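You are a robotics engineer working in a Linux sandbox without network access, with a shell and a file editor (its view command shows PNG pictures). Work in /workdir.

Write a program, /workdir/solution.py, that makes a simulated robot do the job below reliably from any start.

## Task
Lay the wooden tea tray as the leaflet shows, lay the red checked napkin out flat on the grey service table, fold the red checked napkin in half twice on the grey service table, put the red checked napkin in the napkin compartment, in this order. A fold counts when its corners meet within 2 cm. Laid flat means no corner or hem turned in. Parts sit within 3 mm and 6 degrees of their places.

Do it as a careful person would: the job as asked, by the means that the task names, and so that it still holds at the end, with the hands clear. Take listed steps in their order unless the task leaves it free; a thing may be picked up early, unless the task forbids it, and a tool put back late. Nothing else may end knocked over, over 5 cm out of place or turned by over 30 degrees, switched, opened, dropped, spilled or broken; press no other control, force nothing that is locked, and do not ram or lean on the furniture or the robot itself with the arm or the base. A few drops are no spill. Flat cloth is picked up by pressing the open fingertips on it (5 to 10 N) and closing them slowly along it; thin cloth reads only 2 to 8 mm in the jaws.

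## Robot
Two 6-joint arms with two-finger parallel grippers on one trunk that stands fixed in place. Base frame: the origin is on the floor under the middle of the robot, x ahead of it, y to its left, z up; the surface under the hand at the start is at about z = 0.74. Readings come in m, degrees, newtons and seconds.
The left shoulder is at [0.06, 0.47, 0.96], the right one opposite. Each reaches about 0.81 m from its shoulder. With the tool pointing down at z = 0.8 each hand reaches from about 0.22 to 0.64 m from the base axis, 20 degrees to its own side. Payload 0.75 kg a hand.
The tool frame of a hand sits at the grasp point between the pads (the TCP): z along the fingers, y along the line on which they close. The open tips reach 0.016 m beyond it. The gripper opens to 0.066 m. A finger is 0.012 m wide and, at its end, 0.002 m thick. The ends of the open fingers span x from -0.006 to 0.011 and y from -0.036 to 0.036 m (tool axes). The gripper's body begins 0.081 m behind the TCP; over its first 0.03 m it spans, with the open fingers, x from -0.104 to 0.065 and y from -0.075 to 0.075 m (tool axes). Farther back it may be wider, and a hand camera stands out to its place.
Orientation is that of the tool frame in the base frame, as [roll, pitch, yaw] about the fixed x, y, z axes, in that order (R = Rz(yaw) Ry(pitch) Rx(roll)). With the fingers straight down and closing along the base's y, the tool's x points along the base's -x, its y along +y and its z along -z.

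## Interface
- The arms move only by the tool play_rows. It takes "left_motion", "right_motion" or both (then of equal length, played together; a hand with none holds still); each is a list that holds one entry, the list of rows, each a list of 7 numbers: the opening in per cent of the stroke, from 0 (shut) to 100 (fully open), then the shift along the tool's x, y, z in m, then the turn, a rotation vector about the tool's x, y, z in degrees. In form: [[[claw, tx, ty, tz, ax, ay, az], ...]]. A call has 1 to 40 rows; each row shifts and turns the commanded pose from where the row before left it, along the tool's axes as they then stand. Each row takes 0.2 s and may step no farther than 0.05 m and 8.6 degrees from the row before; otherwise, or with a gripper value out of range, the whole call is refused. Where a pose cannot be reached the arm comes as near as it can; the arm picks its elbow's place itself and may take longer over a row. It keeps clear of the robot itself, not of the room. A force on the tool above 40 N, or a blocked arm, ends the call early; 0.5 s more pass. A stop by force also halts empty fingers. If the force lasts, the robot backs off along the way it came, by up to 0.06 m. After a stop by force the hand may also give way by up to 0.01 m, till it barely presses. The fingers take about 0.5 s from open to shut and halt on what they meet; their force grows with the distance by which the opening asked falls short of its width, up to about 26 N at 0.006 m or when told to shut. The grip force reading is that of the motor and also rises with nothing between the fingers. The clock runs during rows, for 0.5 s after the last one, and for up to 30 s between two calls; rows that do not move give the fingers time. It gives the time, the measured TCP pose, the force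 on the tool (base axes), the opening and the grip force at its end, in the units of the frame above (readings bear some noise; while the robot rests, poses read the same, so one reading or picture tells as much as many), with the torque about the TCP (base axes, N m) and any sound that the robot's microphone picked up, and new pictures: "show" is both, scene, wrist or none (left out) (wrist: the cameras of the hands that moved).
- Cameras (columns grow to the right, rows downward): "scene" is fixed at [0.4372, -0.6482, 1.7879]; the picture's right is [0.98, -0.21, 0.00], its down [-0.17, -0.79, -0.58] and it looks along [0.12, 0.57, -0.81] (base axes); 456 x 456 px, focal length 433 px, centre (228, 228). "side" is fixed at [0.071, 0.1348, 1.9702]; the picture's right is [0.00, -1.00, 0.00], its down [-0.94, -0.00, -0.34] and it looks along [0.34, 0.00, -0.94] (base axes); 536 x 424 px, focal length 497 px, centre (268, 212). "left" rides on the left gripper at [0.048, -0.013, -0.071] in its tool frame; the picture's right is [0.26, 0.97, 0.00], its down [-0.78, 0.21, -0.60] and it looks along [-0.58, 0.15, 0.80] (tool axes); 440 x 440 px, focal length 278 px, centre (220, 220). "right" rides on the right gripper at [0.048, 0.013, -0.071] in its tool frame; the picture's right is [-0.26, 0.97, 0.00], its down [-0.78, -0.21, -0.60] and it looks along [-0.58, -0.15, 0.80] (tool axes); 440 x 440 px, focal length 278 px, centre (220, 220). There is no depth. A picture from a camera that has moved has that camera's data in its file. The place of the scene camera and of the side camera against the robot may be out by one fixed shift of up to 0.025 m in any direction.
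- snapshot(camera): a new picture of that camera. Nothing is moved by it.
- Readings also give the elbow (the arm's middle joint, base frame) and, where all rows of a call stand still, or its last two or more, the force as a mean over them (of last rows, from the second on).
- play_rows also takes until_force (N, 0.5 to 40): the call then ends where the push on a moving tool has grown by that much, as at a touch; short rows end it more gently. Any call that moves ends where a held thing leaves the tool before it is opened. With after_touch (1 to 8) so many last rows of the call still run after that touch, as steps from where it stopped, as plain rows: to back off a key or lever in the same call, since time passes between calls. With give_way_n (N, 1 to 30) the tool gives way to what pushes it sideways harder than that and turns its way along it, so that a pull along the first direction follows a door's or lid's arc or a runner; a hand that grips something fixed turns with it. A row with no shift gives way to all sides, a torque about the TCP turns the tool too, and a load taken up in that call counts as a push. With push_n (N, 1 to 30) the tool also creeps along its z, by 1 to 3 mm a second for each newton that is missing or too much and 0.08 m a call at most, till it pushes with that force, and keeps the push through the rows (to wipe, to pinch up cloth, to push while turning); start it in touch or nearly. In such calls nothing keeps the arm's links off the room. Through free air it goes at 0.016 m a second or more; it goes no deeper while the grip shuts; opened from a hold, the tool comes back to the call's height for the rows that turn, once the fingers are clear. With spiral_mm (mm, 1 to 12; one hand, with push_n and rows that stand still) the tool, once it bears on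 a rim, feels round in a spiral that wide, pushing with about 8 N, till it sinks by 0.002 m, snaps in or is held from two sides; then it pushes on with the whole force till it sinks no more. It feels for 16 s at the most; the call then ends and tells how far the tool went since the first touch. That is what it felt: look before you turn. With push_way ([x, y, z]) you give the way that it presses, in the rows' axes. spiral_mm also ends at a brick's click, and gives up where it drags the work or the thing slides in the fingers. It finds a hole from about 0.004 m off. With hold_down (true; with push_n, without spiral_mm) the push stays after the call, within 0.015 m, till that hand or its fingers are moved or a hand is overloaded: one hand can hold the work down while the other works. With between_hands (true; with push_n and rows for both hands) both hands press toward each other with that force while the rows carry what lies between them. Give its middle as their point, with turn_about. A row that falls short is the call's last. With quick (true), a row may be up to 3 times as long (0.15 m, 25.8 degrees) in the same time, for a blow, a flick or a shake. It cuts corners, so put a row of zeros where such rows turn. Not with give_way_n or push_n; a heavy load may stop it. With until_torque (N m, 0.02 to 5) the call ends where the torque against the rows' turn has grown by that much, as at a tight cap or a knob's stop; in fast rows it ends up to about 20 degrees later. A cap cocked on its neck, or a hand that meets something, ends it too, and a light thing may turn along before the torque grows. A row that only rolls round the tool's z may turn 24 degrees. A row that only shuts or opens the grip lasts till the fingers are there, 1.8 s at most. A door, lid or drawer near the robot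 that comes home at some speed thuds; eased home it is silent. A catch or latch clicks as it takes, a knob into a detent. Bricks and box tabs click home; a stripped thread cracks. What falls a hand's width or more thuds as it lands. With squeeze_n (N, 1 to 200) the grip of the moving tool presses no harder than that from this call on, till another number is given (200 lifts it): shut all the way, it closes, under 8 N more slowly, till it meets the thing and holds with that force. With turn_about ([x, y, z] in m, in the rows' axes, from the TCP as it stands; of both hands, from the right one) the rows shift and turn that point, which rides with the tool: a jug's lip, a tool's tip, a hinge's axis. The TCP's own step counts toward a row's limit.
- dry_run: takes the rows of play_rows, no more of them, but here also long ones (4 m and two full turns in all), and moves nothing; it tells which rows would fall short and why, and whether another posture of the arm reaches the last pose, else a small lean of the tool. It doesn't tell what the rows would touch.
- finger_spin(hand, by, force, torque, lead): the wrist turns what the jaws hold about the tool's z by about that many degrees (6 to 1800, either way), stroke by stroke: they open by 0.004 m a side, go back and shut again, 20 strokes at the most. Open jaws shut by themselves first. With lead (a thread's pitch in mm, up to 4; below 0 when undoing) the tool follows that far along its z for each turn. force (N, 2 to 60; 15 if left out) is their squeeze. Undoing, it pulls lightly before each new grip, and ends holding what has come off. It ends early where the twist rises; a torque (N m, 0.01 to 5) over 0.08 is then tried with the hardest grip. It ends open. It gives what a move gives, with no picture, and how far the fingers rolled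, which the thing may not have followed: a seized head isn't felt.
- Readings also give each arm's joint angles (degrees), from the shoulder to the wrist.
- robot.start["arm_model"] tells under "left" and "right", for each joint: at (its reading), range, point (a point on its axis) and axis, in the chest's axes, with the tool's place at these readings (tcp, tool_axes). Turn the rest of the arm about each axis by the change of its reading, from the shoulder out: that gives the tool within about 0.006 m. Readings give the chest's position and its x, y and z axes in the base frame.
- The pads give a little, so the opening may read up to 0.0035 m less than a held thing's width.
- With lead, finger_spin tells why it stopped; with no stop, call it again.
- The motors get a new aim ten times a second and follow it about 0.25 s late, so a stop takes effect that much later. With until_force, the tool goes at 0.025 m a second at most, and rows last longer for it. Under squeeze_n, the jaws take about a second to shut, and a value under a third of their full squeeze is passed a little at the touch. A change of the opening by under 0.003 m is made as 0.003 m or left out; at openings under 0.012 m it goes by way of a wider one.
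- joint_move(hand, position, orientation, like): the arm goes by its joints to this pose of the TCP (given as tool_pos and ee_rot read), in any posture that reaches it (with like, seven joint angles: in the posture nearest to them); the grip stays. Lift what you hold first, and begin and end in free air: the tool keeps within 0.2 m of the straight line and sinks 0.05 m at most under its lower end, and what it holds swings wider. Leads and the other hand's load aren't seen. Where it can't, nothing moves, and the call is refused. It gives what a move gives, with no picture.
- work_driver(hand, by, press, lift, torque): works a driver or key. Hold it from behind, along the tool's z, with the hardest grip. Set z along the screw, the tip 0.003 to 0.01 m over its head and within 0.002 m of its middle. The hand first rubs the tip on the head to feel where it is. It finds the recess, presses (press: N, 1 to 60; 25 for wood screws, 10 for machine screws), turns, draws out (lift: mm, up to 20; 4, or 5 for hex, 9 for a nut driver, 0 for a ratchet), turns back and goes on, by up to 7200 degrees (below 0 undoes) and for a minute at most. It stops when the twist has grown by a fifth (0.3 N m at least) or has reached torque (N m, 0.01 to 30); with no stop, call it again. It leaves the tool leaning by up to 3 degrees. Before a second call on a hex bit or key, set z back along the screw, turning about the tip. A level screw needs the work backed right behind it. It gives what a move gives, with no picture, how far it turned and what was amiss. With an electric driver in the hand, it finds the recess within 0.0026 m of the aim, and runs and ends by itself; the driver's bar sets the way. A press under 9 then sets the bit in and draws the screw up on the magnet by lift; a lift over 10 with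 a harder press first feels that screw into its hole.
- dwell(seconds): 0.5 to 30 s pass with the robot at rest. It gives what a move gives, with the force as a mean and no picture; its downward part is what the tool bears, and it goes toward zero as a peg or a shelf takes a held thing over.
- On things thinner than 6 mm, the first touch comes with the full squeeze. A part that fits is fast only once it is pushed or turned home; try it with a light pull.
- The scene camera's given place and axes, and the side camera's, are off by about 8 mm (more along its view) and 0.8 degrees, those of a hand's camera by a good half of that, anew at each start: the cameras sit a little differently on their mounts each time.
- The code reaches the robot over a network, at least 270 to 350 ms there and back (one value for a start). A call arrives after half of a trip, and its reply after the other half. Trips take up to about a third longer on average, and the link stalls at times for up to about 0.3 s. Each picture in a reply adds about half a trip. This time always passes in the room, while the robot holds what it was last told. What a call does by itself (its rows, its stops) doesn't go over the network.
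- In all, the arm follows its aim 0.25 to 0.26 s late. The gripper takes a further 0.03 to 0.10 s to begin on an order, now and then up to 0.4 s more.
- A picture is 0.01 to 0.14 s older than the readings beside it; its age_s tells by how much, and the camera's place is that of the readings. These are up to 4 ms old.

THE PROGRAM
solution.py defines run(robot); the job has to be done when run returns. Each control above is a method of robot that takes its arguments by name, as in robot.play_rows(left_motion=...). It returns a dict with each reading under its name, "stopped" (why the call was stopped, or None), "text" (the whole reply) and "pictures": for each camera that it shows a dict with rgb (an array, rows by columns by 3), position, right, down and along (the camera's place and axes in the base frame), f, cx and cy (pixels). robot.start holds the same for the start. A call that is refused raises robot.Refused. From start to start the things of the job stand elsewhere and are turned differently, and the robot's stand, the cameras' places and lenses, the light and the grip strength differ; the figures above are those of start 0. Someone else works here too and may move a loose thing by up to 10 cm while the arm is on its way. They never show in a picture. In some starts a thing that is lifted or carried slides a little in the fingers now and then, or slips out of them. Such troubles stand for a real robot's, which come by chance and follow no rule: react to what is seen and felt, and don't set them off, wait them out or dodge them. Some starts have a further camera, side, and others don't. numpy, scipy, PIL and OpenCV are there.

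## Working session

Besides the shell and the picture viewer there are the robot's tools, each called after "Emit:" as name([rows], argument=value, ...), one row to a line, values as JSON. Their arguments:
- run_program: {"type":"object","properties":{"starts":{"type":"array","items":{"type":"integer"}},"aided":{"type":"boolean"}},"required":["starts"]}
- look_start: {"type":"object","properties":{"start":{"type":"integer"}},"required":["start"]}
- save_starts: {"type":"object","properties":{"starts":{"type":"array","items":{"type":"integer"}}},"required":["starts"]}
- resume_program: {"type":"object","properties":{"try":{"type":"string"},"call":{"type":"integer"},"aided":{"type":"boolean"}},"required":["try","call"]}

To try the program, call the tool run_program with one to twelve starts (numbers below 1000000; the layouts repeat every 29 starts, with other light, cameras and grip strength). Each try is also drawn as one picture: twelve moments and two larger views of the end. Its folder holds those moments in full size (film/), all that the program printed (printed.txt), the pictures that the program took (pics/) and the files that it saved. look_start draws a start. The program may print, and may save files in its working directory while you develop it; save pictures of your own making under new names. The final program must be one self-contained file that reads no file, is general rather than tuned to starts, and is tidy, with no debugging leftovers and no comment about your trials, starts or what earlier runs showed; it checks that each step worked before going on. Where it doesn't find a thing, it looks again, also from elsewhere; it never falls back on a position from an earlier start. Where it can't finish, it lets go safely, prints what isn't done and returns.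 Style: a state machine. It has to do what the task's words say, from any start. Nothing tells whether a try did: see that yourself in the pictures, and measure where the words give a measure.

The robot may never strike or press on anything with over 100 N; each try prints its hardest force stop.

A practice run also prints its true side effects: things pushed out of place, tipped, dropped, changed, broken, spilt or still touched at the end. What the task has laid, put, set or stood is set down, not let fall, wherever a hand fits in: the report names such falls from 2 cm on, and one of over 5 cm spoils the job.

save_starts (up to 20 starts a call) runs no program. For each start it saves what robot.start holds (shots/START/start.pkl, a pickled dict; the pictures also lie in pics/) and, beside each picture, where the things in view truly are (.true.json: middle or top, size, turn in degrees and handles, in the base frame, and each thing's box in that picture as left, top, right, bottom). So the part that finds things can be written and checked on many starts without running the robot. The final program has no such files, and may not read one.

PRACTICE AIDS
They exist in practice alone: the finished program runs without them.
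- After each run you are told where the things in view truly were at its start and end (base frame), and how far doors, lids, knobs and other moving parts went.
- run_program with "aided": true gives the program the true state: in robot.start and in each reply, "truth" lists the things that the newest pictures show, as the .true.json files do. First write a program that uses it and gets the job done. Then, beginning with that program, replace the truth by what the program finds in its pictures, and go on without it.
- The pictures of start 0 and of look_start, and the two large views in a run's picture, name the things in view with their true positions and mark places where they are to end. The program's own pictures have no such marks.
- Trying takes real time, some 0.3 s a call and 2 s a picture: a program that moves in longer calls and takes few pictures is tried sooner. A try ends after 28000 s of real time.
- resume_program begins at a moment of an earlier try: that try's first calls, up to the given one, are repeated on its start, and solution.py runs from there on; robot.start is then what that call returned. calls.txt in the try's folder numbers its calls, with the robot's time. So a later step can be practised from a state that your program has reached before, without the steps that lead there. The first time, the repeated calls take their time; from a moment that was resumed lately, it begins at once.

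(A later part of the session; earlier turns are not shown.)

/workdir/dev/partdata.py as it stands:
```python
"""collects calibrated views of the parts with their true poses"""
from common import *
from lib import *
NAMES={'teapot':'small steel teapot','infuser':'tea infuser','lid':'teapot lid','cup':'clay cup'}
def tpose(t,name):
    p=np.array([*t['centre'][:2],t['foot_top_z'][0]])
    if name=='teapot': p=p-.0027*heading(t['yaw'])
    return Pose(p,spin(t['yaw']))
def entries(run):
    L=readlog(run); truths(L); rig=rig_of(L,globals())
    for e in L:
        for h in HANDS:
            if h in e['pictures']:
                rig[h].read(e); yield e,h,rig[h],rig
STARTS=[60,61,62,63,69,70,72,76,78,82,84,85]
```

```bash
cd /workdir/dev; ls; wc -l src/*; cat build.py; cat mock2.py
```

```text
__pycache__
ba.pkl
ba2.py
ba_data.py
build.py
calls.py
common.py
err2.py
err_model.py
f2search.py
fingers_ba.py
fric.py
g.npy
harness.py
hover.py
jit.pkl
jit.py
kin0.py
lib.py
mock.py
mock2.py
old
partdata.py
phases.py
probe_base.py
resid.py
show.py
shw.py
slack.py
slides.py
src
t_bias.py
t_cloth.py
t_held.py
t_heldpot.py
t_near.py
t_part2.py
t_spot.py
t_yaw.py
trace.py
tray_ba.py
xf.py
xg.py
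xp.py
xq.py
xt.py
zoom.py
   98 src/a_base.py
  145 src/b_edges.py
   46 src/c_fingers.py
  192 src/d_arms.py
  113 src/e_tray.py
   92 src/f_napkin.py
  126 src/g_folding.py
  136 src/h_parts.py
  133 src/i_handling.py
  218 src/j_tea.py
  142 src/y_job.py
 1441 total
"""build.py [dev [extra.py]] : joins src/*.py into ../solution.py"""
import glob,sys,re
s=''.join(open(f).read() for f in sorted(glob.glob('/workdir/dev/src/*.py')))
if len(sys.argv)>1:
    if len(sys.argv)>2: s+='\n\n'+open(sys.argv[2]).read()
    s+="\n\nimport sys; sys.path.insert(0,'/workdir/dev')\nfrom harness import wrap as hwrap\nnp.set_printoptions(precision=3,suppress=True,linewidth=200)\nrun=hwrap(run)\n"
else: s=''.join(l for l in s.splitlines(True) if '# DEV' not in l)
open('/workdir/solution.py','w').write(s); print(len(s.splitlines()),'lines')
"""Smoke test with stubbed vision: kinematics, planning and call limits only."""
import sys,types
src=open('/workdir/dev/mock.py').read().split("os.makedirs")[0]; exec(src)
from partdata import NAMES,tpose
import time
os.makedirs('/tmp/mock',exist_ok=True); os.chdir('/tmp/mock')
for k in map(int,sys.argv[1:]):
    G={}; exec(compile(open('/workdir/solution.py').read(),'solution.py','exec'),G); m=Mock(k); T=truth(k); Pose=G['Pose']
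    tr=T.get('wooden tea tray',{'centre':[.488,-.305]})['centre']; G['survey']=lambda rig:Pose(np.array([tr[0],tr[1],.74]))
    at={p:tpose(T[NAMES[p.name]],p.name) for p in G['PARTS']}; at={p:Pose(P.p,P.R) for p,P in at.items()}
    G['spot_part']=lambda v,p,near,span:(2,Pose(at[p].p)); G['turn_pot']=lambda s,span=0:(at[G['POT']],9)
    W=G['Waiter']; W.in_hand=lambda s,h,p,held,span:held; W.in_place=lambda s,p:True
    def carry(s,h,p,held,route,step):
        s.rig.go(h,*route,step=step,rest=1,show=True); z=max((P@held).p[2] for P in route)-.74
        if len(route)>2: print('ROUTE',h,p.name,len(route),'zmax %.3f'%z,'unreach',sum(not G['within_reach'](h,P) for P in route))
    W.carry=carry; lg=W.let_go
    def let_go(s,h,p): at[p]=s.room.parts[p]; lg(s,h,p)
    W.let_go=let_go; tk=W.take
    def take(s,h,p,src,t): print('GRIP',h,p.name,np.round(src.p[:2],2),'lean %.0f'%np.degrees(np.arccos(-t.R[2,2])),np.round(G['joints_of'](h,t))); return tk(s,h,p,src,t)
    W.take=take; t0=time.time(); G['run'](m); print('start',k,'calls',m.n,'time',m.s['time'],'cpu %.0f'%(time.time()-t0))
    os.system(f'cp out.txt out{k}.txt')
```

```bash
cd /workdir/dev; cat src/a_base.py src/d_arms.py
```

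```text
"""Lays the tea tray, folds the napkin twice and puts it in its compartment.

Lengths are in metres and angles in degrees, in the robot's base frame unless said otherwise.
"""
from collections import Counter
from dataclasses import dataclass, field, replace
from itertools import product

import cv2
import numpy as np
from scipy import ndimage
from scipy.optimize import least_squares
from scipy.spatial.transform import Rotation

HANDS = ("left", "right")
UP = np.array([0.0, 0.0, 1.0])
TABLE_Z = 0.74


class Trouble(Exception):
    """A step did not work out; the state machine decides what follows."""


# ---------------------------------------------------------------- geometry

def turn(vector):
    return Rotation.from_rotvec(vector, degrees=True).as_matrix()


def turn_vector(matrix):
    return Rotation.from_matrix(matrix).as_rotvec(degrees=True)


def spin(angle):
    return turn(angle * UP)


def norm(vector):
    return float(np.linalg.norm(vector))


def unit(vector):
    return vector / np.maximum(np.linalg.norm(vector, axis=-1, keepdims=True), 1e-12)


def wrap(angle, period=360.0):
    return (angle + period / 2) % period - period / 2


def bearing(vector):
    return float(np.degrees(np.arctan2(vector[1], vector[0])))


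def heading(angle):
    a = np.radians(angle)
    return np.stack([np.cos(a), np.sin(a), 0 * a], -1)


def at_height(point, z):
    return np.array([point[0], point[1], z])


def level(vector):
    return at_height(vector, 0.0)


def tilt_between(a, b):
    """The shortest turn that takes direction a to direction b, as a rotation vector."""
    axis = np.cross(a, b)
    return unit(axis) * np.degrees(np.arctan2(norm(axis), a @ b))


@dataclass
class Pose:
    p: np.ndarray
    R: np.ndarray = field(default_factory=lambda: np.eye(3))

    def __matmul__(self, other):
        return Pose(self.p + self.R @ other.p, self.R @ other.R)

    def __call__(self, points):
        return self.p + np.asarray(points) @ self.R.T

    def inverse(self):
        return Pose(-self.R.T @ self.p, self.R.T)

    def shifted(self, by):
        return Pose(self.p + by, self.R)

    def raised(self, by):
        return self.shifted(by * UP)

    def turned(self, R, about):
        return Pose(about + R @ (self.p - about), R @ self.R)


def upright(pose):
    return Pose(pose.p, spin(bearing(pose.R[:, 0])))


# ---------------------------------------------------------------- the arms

UPPER_ARM, FOREARM, HAND_LENGTH = 0.3059, 0.3, 0.2
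SHOULDERS = {"left": np.array([0.06, 0.47, 0.96]), "right": np.array([0.06, -0.47, 0.96])}
DOWN = np.diag([-1.0, 1.0, -1.0])
TRAVEL_HEIGHT = TABLE_Z + 0.135
ROW_LIMITS = (0.0495, 8.5)
TOOL_IN_WRIST = np.array([[0.0, 0.0, 1.0], [0.0, 1.0, 0.0], [-1.0, 0.0, 0.0]])


def joints_of(hand, pose):
    """Waist, upper arm elevation, elbow bend, forearm roll, wrist pitch and wrist roll for a tool pose."""
    wrist = pose.p - HAND_LENGTH * pose.R[:, 2] - SHOULDERS[hand]
    span = min(norm(wrist), UPPER_ARM + FOREARM - 1e-4)
    elevation = np.degrees(np.arcsin(unit(wrist)[2])
                           + np.arccos((UPPER_ARM ** 2 + span ** 2 - FOREARM ** 2) / (2 * UPPER_ARM * span)))
    bend = np.degrees(np.arccos((span ** 2 - UPPER_ARM ** 2 - FOREARM ** 2) / (2 * UPPER_ARM * FOREARM)))
    forearm = spin(bearing(wrist)) @ turn([0, bend - elevation, 0])
    wrist_angles = Rotation.from_matrix(forearm.T @ pose.R @ TOOL_IN_WRIST.T).as_euler("XYX", degrees=True)
    return np.r_[bearing(wrist), elevation, bend, wrist_angles]


def pose_of(hand, joints):
    waist, elevation, bend = joints[:3]
    upper = spin(waist) @ turn([0, -elevation, 0])
    forearm = upper @ turn([0, bend, 0])
    R = forearm @ Rotation.from_euler("XYX", joints[3:], degrees=True).as_matrix() @ TOOL_IN_WRIST
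    return Pose(SHOULDERS[hand] + UPPER_ARM * upper[:, 0] + FOREARM * forearm[:, 0] + HAND_LENGTH * R[:, 2], R)


def within_reach(hand, pose):
    """Whether the arm takes this pose with some room left in every joint."""
    waist, elevation, bend, roll, pitch, wrist_roll = joints_of(hand, pose)
    return (abs(waist) < 110 and 12 < elevation < 125 and 27 < bend < 150
            and abs(roll) < 100 and 18 < pitch < 119 and abs(wrist_roll) < 165)


def joint_lag(joints, direction):
    """How far the command has to lead the joints against sag and friction, by the way each last moved."""
    lever = np.cos(np.radians(joints[1]))
    friction = np.array([0.1, 0.39 + 0.55 * lever, 0.34, 0.15, 0.17, 0.1])
    return np.array([0, lever, 0, 0, 0, 0]) + friction * direction


def hand_axes(hand, point, lean=0.0, roll=0.0):
    """Fingers down, leaning away from the shoulder towards a point, rolled about their own axis."""
    return spin(bearing(point - SHOULDERS[hand])) @ turn([0, -lean, 0]) @ spin(roll) @ DOWN


def between(hand, start, end, share):
    """A pose on the straight way between two; wide turns go the way round that the wrist allows."""
    point, change = start.p + share * (end.p - start.p), turn_vector(end.R @ start.R.T)
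    first, last = joints_of(hand, start), joints_of(hand, end)
    if norm(change) > 60 or abs(last[5] - first[5]) > 120:
        return Pose(point, pose_of(hand, first + share * (last - first)).R)
    return Pose(point, turn(share * change) @ start.R)


def fine_enough(poses, step, angle):
    return all(norm(b.p - a.p) <= step and norm(turn_vector(b.R @ a.R.T)) <= angle for a, b in zip(poses, poses[1:]))


class Arm:
    """One arm: its latest readings, its calibration and the state of its joints' friction."""

    def __init__(self, hand, start):
        self.hand = hand
        self.offsets, self.shift = np.zeros(6), np.zeros(3)
        self.direction = np.zeros(6)
        self.claw = FULL_OPENING
        self.read(start)
        given = self.reading.inverse() @ View(start["pictures"][hand]).camera
        self.given_mount = self.mount = Pose(given.p, turn(turn_vector(given.R)))

    def read(self, reply):
        angles = Rotation.from_euler("xyz", reply[self.hand + "_ee_rot"], degrees=True)
        self.reading = Pose(np.array(reply[self.hand + "_tool_pos"], float), angles.as_matrix())
        self.opening = reply[self.hand + "_grip_width"]
        self.squeeze = reply[self.hand + "_finger_force"]
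        self.force = np.array(reply[self.hand + "_wrist_force"], float)

    def pose_at(self, joints):
        return pose_of(self.hand, joints + self.offsets).shifted(self.shift)

    @property
    def pose(self):
        return self.pose_at(joints_of(self.hand, self.reading))

    def view(self, picture):
        view = View(picture, self.pose @ self.mount)
        hide_fingers(view, self.pose, self.opening)
        return view

    def rows(self, poses, opening):
        """The rows that take the tool through these true poses, and the joints' direction after each."""
        joints, direction = joints_of(self.hand, self.reading), self.direction
        command = pose_of(self.hand, joints + joint_lag(joints, direction))
        rows, directions = [], []
        for pose in poses:
            wanted = joints_of(self.hand, pose.shifted(-self.shift)) - self.offsets
            direction, joints = np.clip(direction + (wanted - joints) / 0.06, -1, 1), wanted
            following = pose_of(self.hand, joints + joint_lag(joints, direction))
            step, command = command.inverse() @ following, following
            rows.append([100 * opening / FULL_OPENING, *step.p, *turn_vector(step.R)])
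            directions.append(direction)
        return np.round(rows, 6), directions


class Rig:
    """The two arms and the calls that move them. Poses are true poses of the tool, by hand."""

    def __init__(self, robot):
        self.robot = robot
        self.arms = {hand: Arm(hand, robot.start) for hand in HANDS}
        self.views = {}

    def __getitem__(self, hand):
        return self.arms[hand]

    def play(self, rows, show=False, **options):
        """Plays rows by hand; gives the reason if the call was stopped."""
        motions = {hand + "_motion": [np.asarray(rows[hand], float).tolist()] for hand in rows}
        reply = self.robot.play_rows(**motions, show="wrist" if show else "none", **options)
        for arm in self.arms.values():
            arm.read(reply)
        for hand in rows:
            self[hand].claw = rows[hand][-1][0] / 100 * FULL_OPENING
        self.views = {hand: self[hand].view(picture) for hand, picture in reply["pictures"].items()}
        return reply["stopped"]

    def plan_rows(self, paths, opening, step, rest, pace):
        poses = {hand: [self[hand].pose] for hand in paths}
        for leg in zip(*paths.values()):
            count = 1
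            while True:
                legs = {hand: [between(hand, poses[hand][-1], end, share) for share in np.linspace(0, 1, count + 1)]
                        for hand, end in zip(paths, leg)}
                if count > 120 or all(fine_enough(part, pace * step, pace * 7) for part in legs.values()):
                    break
                count += 1 + count // 4
            for hand in paths:
                poses[hand] += legs[hand][1:]
        return {hand: self[hand].rows(route[1:] + rest * route[-1:], self[hand].claw if opening is None else opening)
                for hand, route in poses.items()}

    def follow(self, paths, opening=None, step=0.03, rest=0, show=False, **options):
        """Takes the hands through their lists of poses in step with each other."""
        for pace in (1.0, 0.75, 0.5):
            plans = self.plan_rows(paths, opening, step, rest, pace)
            steps = np.concatenate([rows for rows, _ in plans.values()])[:, 1:].reshape(-1, 2, 3)
            if np.all(np.linalg.norm(steps, axis=2) < ROW_LIMITS):
                break
        total = len(steps) // len(paths)
        for part in np.array_split(np.arange(total), -(-total // 40)):
            stopped = self.play({hand: plans[hand][0][part] for hand in paths}, show and part[-1] == total - 1, **options)
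            for hand in paths:
                self[hand].direction = plans[hand][1][part[-1]]
            if stopped:
                return stopped
        return None

    def go(self, hand, *poses, **options):
        return self.follow({hand: poses}, **options)

    def travel(self, hand, pose, **options):
        """Goes to a pose by a way that is high enough to pass over all that stands on the table."""
        ends = (self[hand].pose, pose)
        if norm(level(pose.p - ends[0].p)) > 0.02 or norm(turn_vector(pose.R @ ends[0].R.T)) > 10:
            ends = [end.raised(max(TRAVEL_HEIGHT - end.p[2], 0.0)) for end in ends]
        stops = [stop for stop, same in zip(ends, (self[hand].pose, pose)) if stop.p[2] > same.p[2] + 0.002]
        stopped = self.go(hand, *stops, pose, step=0.04, **options)
        if stopped:
            raise Trouble(f"the {hand} hand was stopped on its way: {stopped}")

    def settle(self, goals, within=0.001, tries=5, **options):
        """Repeats a move until the readings agree with the goals."""
        for _ in range(tries):
            away = {hand: [goal] for hand, goal in goals.items() if norm(self[hand].pose.p - goal.p) > within
                    or norm(turn_vector(self[hand].pose.R @ goal.R.T)) > 500 * within}
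            if not away or self.follow(away, rest=1, **options):
                return

    def grip(self, hands, opening, rows=3, **options):
        """Opens or shuts the fingers evenly over so many rows, with the hands at rest."""
        ramps = {hand: np.linspace(self[hand].claw, opening, rows + 1)[1:] for hand in hands}
        return self.play({hand: [[100 * width / FULL_OPENING] + 6 * [0] for width in ramp]
                          for hand, ramp in ramps.items()}, **options)

    def look(self, hand):
        return self[hand].view(self.robot.snapshot(camera=hand)["pictures"][hand])
```

```bash
cd /workdir/dev; cat src/j_tea.py src/y_job.py
```

```text
# ---------------------------------------------------------------- moving the tea things

SEARCH_SPOTS = ((0.34, 0.32), (0.6, 0.34), (0.42, 0.5), (0.62, 0.48), (0.36, 0.08))


class Waiter:
    """Finds, carries and sets down the tea things, and keeps track of where they stand."""

    def __init__(self, survey):
        self.rig, self.survey, self.room = survey.rig, survey, Room(survey.marks[0], {})
        self.laid, self.marks = [], {}

    def look_from(self, hand, pose):
        self.rig.travel(hand, pose, opening=FULL_OPENING, rest=1, show=True)
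        return self.rig.views[hand]

    def look_at(self, hand, target, distance, roll=0):
        return self.look_from(hand, best_viewpoint(self.rig[hand], self.room, target, distance, roll))

    def spot(self, hand, part, near, span, **options):
        """Seeks a part in the hand's latest picture; sure finds on the table also serve the calibration."""
        view = self.rig.views[hand]
        certainty, fit = spot_part(view, part, near, span, **options)
        if certainty > 1.3 and fit.pose.p[1] > self.room.tray.p[1] + TRAY_HALF[1] and span < 0.05:
            if part not in self.marks or norm(level(self.survey.marks[self.marks[part]].p - fit.pose.p)) > 0.012:
                self.marks[part] = self.survey.new_mark(fit.pose)
            self.survey.note(hand, view, fit, self.marks[part])
        return certainty, fit.pose

    def note_parts(self, hand, near, span):
        """Notes the loose parts that the hand's latest picture shows on the table; gives those that it found."""
        found = {}
        for part in PARTS:
            if part not in self.laid:
                certainty, pose = self.spot(hand, part, at_height(near, TABLE_Z), span, rises=(-0.009, 0.0, 0.009))
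                if certainty > 1.08 and all(norm(level(pose.p - self.place_of(other).p)) > 0.04 for other in self.laid):
                    found[part] = Pose(pose.p, self.room.parts.get(part, pose).R)
        self.room.parts.update(found)
        return found

    def search(self, wanted):
        """Looks over the table from one place after another until these parts are found; gives those that are not."""
        missing = set(wanted)
        for roll, spot in product((0, 90), SEARCH_SPOTS):
            if missing:
                self.look_at("left", at_height(spot, TABLE_Z + 0.03), 0.33, roll)
                missing -= set(self.note_parts("left", spot, 0.22))
        for part in missing:
            self.room.parts.pop(part, None)
        return missing

    def locate(self, hand, part):
        """Looks at a part from close above, the pot from as many sides as it takes to be sure of its handle."""
        sightings = []
        for roll in (0, 60, -60, 120):
            last = self.room.parts[part]
            view = self.look_at(hand, last([0, 0, part.height]), 0.21, roll)
            if part in PARTS and norm(level(last.p - self.place_of(part).p)) > 0.02:
                self.note_parts(hand, last.p, 0.2)
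            certainty, pose = self.spot(hand, part, self.room.parts[part].p, 0.03)
            if certainty > 1.0:
                sightings = [seen for seen in sightings if norm(seen[1].p - pose.p) < 0.006] + [(view, pose)]
                pose, lead = turn_pot(sightings) if part.grip_aside else (pose, np.inf)
                self.room.parts[part] = pose
                if lead > 5:
                    return pose
        raise Trouble(f"the {part.name} is not where it was")

    def reach_for(self, hand, part, goal, keep_turn):
        """Brings the open hand close over a part that still stands there; gives its pose and the grips for it."""
        for _ in range(3):
            source = self.locate(hand, part)
            beside = self.room.without(part, *([FILLED_POT] if part is LID else []), *([POT] if part is INFUSER else []))
            cost, take, put = plan_grip(hand, part, source, goal, beside, keep_turn)
            if cost > 25:
                raise Trouble(f"the {hand} hand can't take the {part.name} there")
            self.look_from(hand, Pose(source([0, 0, part.height]) - take.R @ (TIP + [0, 0, 0.04]), take.R))
            certainty, pose = self.spot(hand, part, source.p, 0.007, rises=(-0.002, 0.002))
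            print('   near',part.name,'%.2f'%certainty,np.round((pose.p-source.p)*1000,1),'cost %.1f'%cost)  # DEV
            if certainty > (0.7 if take.R[2, 2] > -0.9 else 1.0) and norm(pose.p - source.p) < 0.008:
                return Pose(pose.p, source.R), take.shifted(pose.p - source.p), put
        raise Trouble(f"the {part.name} doesn't stay where it is")

    def take(self, hand, part, source, take):
        """Grips a part and lifts it a little; gives its pose in the tool frame."""
        rig, arm = self.rig, self.rig[hand]
        above = source.p[2] + part.height + 0.008 - take(TIP)[2]
        rig.go(hand, take.raised(above + 0.012), take.raised(above + 0.004), opening=part.opening, step=0.015, rest=1)
        rig.settle({hand: take.raised(above)}, 0.0015, 2)
        stopped = rig.go(hand, take, step=0.008, rest=1)
        if not stopped:
            rig.settle({hand: take}, 0.0015, 1)
        print('   take',np.round((arm.pose(TIP)-take(TIP))*1000,1),stopped)  # DEV
        self.marks.pop(part, None)
        if stopped or norm(arm.pose(TIP) - take(TIP)) > 0.005:
            raise Trouble(f"the hand doesn't get down round the {part.name}")
        rig.grip([hand], min(part.width + 0.005, part.opening), 2)
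        rig.grip([hand], 0.0, 1)
        held = arm.pose.inverse() @ source
        held.p[1] = take.inverse()(source.p)[1]
        self.room.parts[part] = source
        self.carry(hand, part, held, [take.raised(0.008), take.raised(0.018)], 0.01)
        return self.in_hand(hand, part, held, 0.006)

    def carry(self, hand, part, held, route, step):
        """Follows a route with a part in the hand, and makes sure that it is still there."""
        arm = self.rig[hand]
        stopped = self.rig.go(hand, *route, step=step, rest=1, show=True)
        if stopped or abs(arm.opening - part.width) > 0.007:
            self.room.parts[part] = upright(Pose(at_height((arm.pose @ held).p, TABLE_Z), (arm.pose @ held).R))
            raise Trouble(f"the {part.name} is not in the hand ({stopped})")

    def in_hand(self, hand, part, held, span):
        """The held part's pose in the tool frame, as the latest picture shows it. A finger hides the pot's mouth."""
        view, tool = self.rig.views[hand], self.rig[hand].pose
        expected = tool @ held
        if part.grip_aside:
            print('   held w%.1f'%(self.rig[hand].opening*1000))  # DEV
            return held
        start = Pose(spot_part(view, part, expected.p, span, (-0.004, 0.0))[1].pose.p, expected.R) if span else expected
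        fit = fit_part(view, part, start, 2.0)
        pose = fit.pose if fit.support > 0.55 and norm(fit.pose.p - expected.p) < 0.012 else expected
        print('   held w%.1f'%(self.rig[hand].opening*1000),'%.2f %.2f'%(fit.support,fit.seen),np.round((fit.pose.p-expected.p)*1000,1),np.round(turn_vector(pose.R@expected.R.T),1))  # DEV
        return tool.inverse() @ pose

    def line_up(self, hand, part, put):
        """Brings a held part in line close over its place, coming down all the while."""
        arm = self.rig[hand]
        for height in (0.008, 0.005, 0.003, 0.002, 0.001, 0.0005, 0.0, 0.0):
            self.rig.go(hand, put.raised(part.entry + height), step=0.012, rest=1)
            print('   low',np.round((arm.pose(TIP)-put(TIP))*1000,1))  # DEV
            if height < 0.0025 and norm(level(arm.pose(TIP) - put(TIP))) < 0.0007:
                return

    def let_go(self, hand, part):
        arm = self.rig[hand]
        self.rig.grip([hand], min(part.width + 0.016, FULL_OPENING), 1)
        self.rig.go(hand, arm.pose.raised(part.height - part.grip_height + 0.02), step=0.012)

    def move(self, hand, part, goal, precise):
        """Takes a part from where it stands to a goal; if precise, in line to a millimetre and turned as the goal."""
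        rig, keep_turn = self.rig, precise and bool(part.grip_aside)
        rig.robot.tag=f'{hand} {part.name.split()[-1]} reach'  # DEV
        source, take, put = self.reach_for(hand, part, goal, keep_turn)
        goal = goal if keep_turn else Pose(goal.p, put.R @ take.R.T @ source.R)
        rig.robot.tag=f'{hand} {part.name.split()[-1]} take'  # DEV
        held = self.take(hand, part, source, take.raised(-0.01 if part is INFUSER and not precise else 0.0))
        rig.robot.tag=f'{hand} {part.name.split()[-1]} carry'  # DEV
        if norm(level(goal.p - source.p)) > 0.02:
            self.carry(hand, part, held, low_route(hand, part, held, rig[hand].pose, put, self.room.without(part)), 0.025)
            held = self.in_hand(hand, part, held, 0.004)
        rig.robot.tag=f'{hand} {part.name.split()[-1]} set'  # DEV
        put = goal @ held.inverse()
        rig.robot.note(held=(held.p,held.R),goal=(goal.p,goal.R))  # DEV
        if precise:
            self.line_up(hand, part, put)
        if precise and part is INFUSER:
            rig.go(hand, put.raised(self.room.parts[POT].p[2] + POT.height + 0.004 - put(TIP)[2]), step=0.006, rest=1)
        elif not precise:
            rig.go(hand, put.raised(-0.002), step=0.006, rest=1)
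        print('   set',np.round((rig[hand].pose(TIP)-put(TIP))*1000,1),rig[hand].force)  # DEV
        self.room.parts[part] = goal
        self.let_go(hand, part)

    def hand_over(self, part):
        """Sets a part where both hands reach it, and looks at it there."""
        middle = np.array([max(self.room.tray.p[0] - 0.08, 0.32), 0.01, TABLE_Z + 0.001])
        spots = [middle + [dx, dy, 0] for dx, dy in ((0, 0), (0.05, 0), (-0.03, 0.03), (0.04, 0.05))]
        spot = min(spots, key=lambda point: self.room.without(part).rise(point[None], np.array([0.09])))
        self.move("left", part, Pose(spot), precise=False)
        self.look_at("left", spot + part.height * UP, 0.17)
        self.spot("left", part, spot, 0.015)

    def place_of(self, part):
        """The infuser and the lid go where the pot stands."""
        pot = self.room.parts.get(FILLED_POT) or self.room.parts.get(POT)
        if part in (INFUSER, LID) and POT in self.laid:
            return pot.shifted(part.place - POT.place)
        return self.room.tray @ Pose(part.place, spin(HANDLE_BEARING))

    def follow_tray(self, view):
        """Takes over the tray's pose from a picture if that plainly shows it elsewhere."""
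        known = self.room.tray
        fit = fit_tray(view, known, (6, 4, 3, 2))
        if fit.support < 0.45:
            fit = fit_tray(view, spot_tray(view, known.p, 0.12))
        mats = np.array([LARGE_MAT, SMALL_MAT])
        print('  tray %.2f'%fit.support,np.round((fit.pose(mats)-known(mats))*1000,1).tolist())  # DEV
        if fit.support > 0.5 and np.abs(fit.pose(mats) - known(mats))[:, :2].max() > 0.0015:
            self.room.tray = upright(Pose(at_height(fit.pose.p, TABLE_Z), fit.pose.R))

    def miss_of(self, part):
        """Looks at a part on the tray; gives how far it is from its place, as a share of what is allowed."""
        self.rig.robot.tag=f'check {part.name.split()[-1]}'  # DEV
        view = self.look_at("right", self.place_of(part)([0, 0, part.height]), 0.14 if part is LID else 0.18)
        if part not in (INFUSER, LID):
            self.follow_tray(view)
        goal = self.place_of(part)
        if part is LID:
            fit = fit_outline(view, lambda _: circles(LID), goal, [0.003] * 3 + [4, 4, 0], (4, 3, 2, 2))
            certainty = fit.support / 0.6
        else:
            certainty, fit = spot_part(view, part, goal.p, 0.02, (0.0,))
        top = part.rings[0][1] * UP
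        foot = view.on_plane(view.project(fit.pose.p + top), (goal.p + top)[2]) - top
        pose = turn_pot([(view, Pose(foot, goal.R))], 30)[0] if part.grip_aside else Pose(foot, goal.R)
        rise, twist = fit.pose.p[2] - goal.p[2], turn_vector(pose.R @ goal.R.T)[2]
        print('  check',part.name,'%.2f'%certainty,np.round((foot-goal.p)[:2]*1000,1),'rise %.1f twist %.1f'%(rise*1000,twist),np.round(turn_vector(fit.pose.R@goal.R.T)[:2],1) if part is LID else '')  # DEV
        if certainty < 0.9:
            return np.inf
        self.room.parts[part] = pose
        if part is INFUSER:
            return abs(rise - 0.0008) / 0.0025
        if part is LID:
            return max(norm(foot - goal.p) / 0.004, abs(rise) / 0.0018)
        return max(norm(foot - goal.p) / 0.003, abs(twist) / 6)


# ---------------------------------------------------------------- the job as a state machine

HOME = {"left": Pose(np.array([0.33, 0.40, 1.08]), turn([0, 15, 0]) @ DOWN),
        "right": Pose(np.array([0.30, -0.33, 1.05]), turn([0, 12, 0]) @ DOWN)}
PARKED = {"left": Pose(np.array([0.32, 0.42, 0.96]), DOWN), "right": Pose(np.array([0.30, -0.40, 0.96]), DOWN)}
TRAY_VIEWS = {"right": [(0.28, 0, 60), (0.22, 20, 20), (0.22, 0, -25), (0.28, 0, -70)],
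              "left": [(0.36, 35, -60), (0.42, 20, 0), (0.34, 35, 60), (0.30, 40, 125)]}
TRAY_SEARCH = ((0.45, -0.25), (0.45, -0.45), (0.45, -0.05))


def survey_tray(rig):
    """Finds the tray, and with it the true places of the hand cameras and the arms' joint offsets."""
    survey, mounts = Survey(rig), {hand: [] for hand in HANDS}

    def sight(hand, near, span):
        arm = rig[hand]
        mounts[hand].append(locate_camera(rig.views[hand].picture, arm.given_mount, FULL_OPENING))
        arm.mount = max(mounts[hand], key=lambda found: found[1])[0]
        view = arm.view(rig.views[hand].picture)
        fit = fit_tray(view, spot_tray(view, near, span))
        if fit.support > 0.8 and fit.seen > 0.3:
            survey.note(hand, view, fit, 0 if survey.marks else survey.new_mark(fit.pose))
            survey.calibrate()

    rig.follow({hand: [HOME[hand]] for hand in HANDS}, opening=FULL_OPENING, step=0.04, rest=1, show=True)
    sight("right", at_height(TRAY_SEARCH[0], TABLE_Z), 0.25)
    for spot in TRAY_SEARCH:
        if not survey.marks:
            rig.travel("right", viewpoint(rig["right"], at_height(spot, TABLE_Z), 0.34), rest=1, show=True)
            sight("right", at_height(spot, TABLE_Z), 0.25)
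    if not survey.marks:
        raise Trouble("the tray is not in sight")
    for hand, views in TRAY_VIEWS.items():
        for distance, lean, roll in views:
            pose = viewpoint(rig[hand], survey.marks[0]([0.05, 0, 0.01]), distance, lean, roll)
            if pose:
                rig.travel(hand, pose, rest=1, show=True)
                sight(hand, survey.marks[0].p, 0.08)
        rig.go(hand, rig[hand].pose.raised(0.04), PARKED[hand], step=0.04)
    if min(sum(seen[0] == hand for seen in survey.sightings) for hand in HANDS) < 2:
        raise Trouble("too few clear pictures of the tray")
    return survey


class Job:
    """Each state is a method that does one step, checks it, and names the state that follows."""

    def __init__(self, robot):
        self.rig = Rig(robot)
        self.waiter = None
        self.corrections = Counter()

    @property
    def part(self):
        return next((part for part in (POT, INFUSER, FILLED_POT, LID, CUP) if part not in self.waiter.laid), None)

    def park(self, hand):
        if norm(self.rig[hand].pose.p - PARKED[hand].p) > 0.03:
            self.rig.travel(hand, PARKED[hand], opening=FULL_OPENING)

    def find_tray(self):
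        self.waiter = Waiter(survey_tray(self.rig))
        self.rig.robot.note(cal={h:(self.rig[h].offsets,self.rig[h].shift,self.rig[h].mount.p,self.rig[h].mount.R) for h in HANDS},tray=(self.waiter.room.tray.p,self.waiter.room.tray.R))  # DEV
        return "find_parts"

    def find_parts(self):
        self.park("right")
        self.rig.robot.tag='survey parts'  # DEV
        missing = self.waiter.search(part for part in PARTS if part not in self.waiter.laid)
        if self.part in missing:
            raise Trouble(f"the {self.part.name} is not in sight")
        return "next_part"

    def next_part(self):
        if self.part is None:
            return "finish"
        if self.part is FILLED_POT:
            parts = self.waiter.room.parts
            parts[FILLED_POT] = parts.pop(POT, None) or parts[FILLED_POT]
            parts.pop(INFUSER, None)
            return "check_part"
        if self.part not in self.waiter.room.parts:
            return "find_parts"
        near_right = norm(level(self.waiter.room.parts[self.part].p - SHOULDERS["right"])) < 0.64
        return "place_part" if near_right else "hand_over"

    def hand_over(self):
        self.park("right")
        self.waiter.hand_over(self.part)
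        return "place_part"

    def place_part(self):
        self.park("left")
        self.waiter.move("right", self.part, self.waiter.place_of(self.part), precise=True)
        return "check_part"

    def check_part(self):
        part = self.part
        miss = self.waiter.miss_of(part)
        if miss > (1.0 if part in (INFUSER, LID) else 0.5 + 0.05 * self.corrections[part]):
            self.corrections[part] += 1
            if self.corrections[part] <= 6:
                return "place_part"
            print(f"The {part.name} is not quite in its place.")
        self.waiter.laid.append(part)
        return "next_part"

    def finish(self):
        for hand in HANDS:
            self.park(hand)
        tray=self.waiter.survey.calibrate(); self.rig.robot.note(cal2={h:(self.rig[h].offsets,self.rig[h].shift,self.rig[h].mount.p,self.rig[h].mount.R) for h in HANDS},tray2=(tray.p,tray.R)); print('recal',len(self.waiter.survey.sightings),len(self.waiter.survey.marks))  # DEV
        return "done"

    def let_go(self):
        """Opens both hands where they are and lifts them clear."""
        for hand in HANDS:
            arm = self.rig[hand]
            if arm.pose.p[2] < TRAVEL_HEIGHT:
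                self.rig.grip([hand], min(max(arm.claw, arm.opening + 0.016), FULL_OPENING), 2)
                self.rig.go(hand, Pose(at_height(arm.pose.p, TRAVEL_HEIGHT), arm.pose.R), step=0.015)


AFTER_TROUBLE = {"hand_over": "find_parts", "place_part": "find_parts"}


def run(robot):
    job, state, troubles = Job(robot), "find_tray", Counter()
    while state != "done":
        print('STATE',state,'t %.0f'%robot.last['time'],'n',robot.n)  # DEV
        try:
            state = getattr(job, state)()
        except (Trouble, robot.Refused) as trouble:
            print(f"{state}: {trouble}")
            job.let_go()
            troubles[state] += 1
            if troubles[state] > 5:
                print(f"Not done: the job stops at the step {state}.")
                state = "done" if state == "finish" else "finish"
            else:
                state = AFTER_TROUBLE.get(state, state)
```

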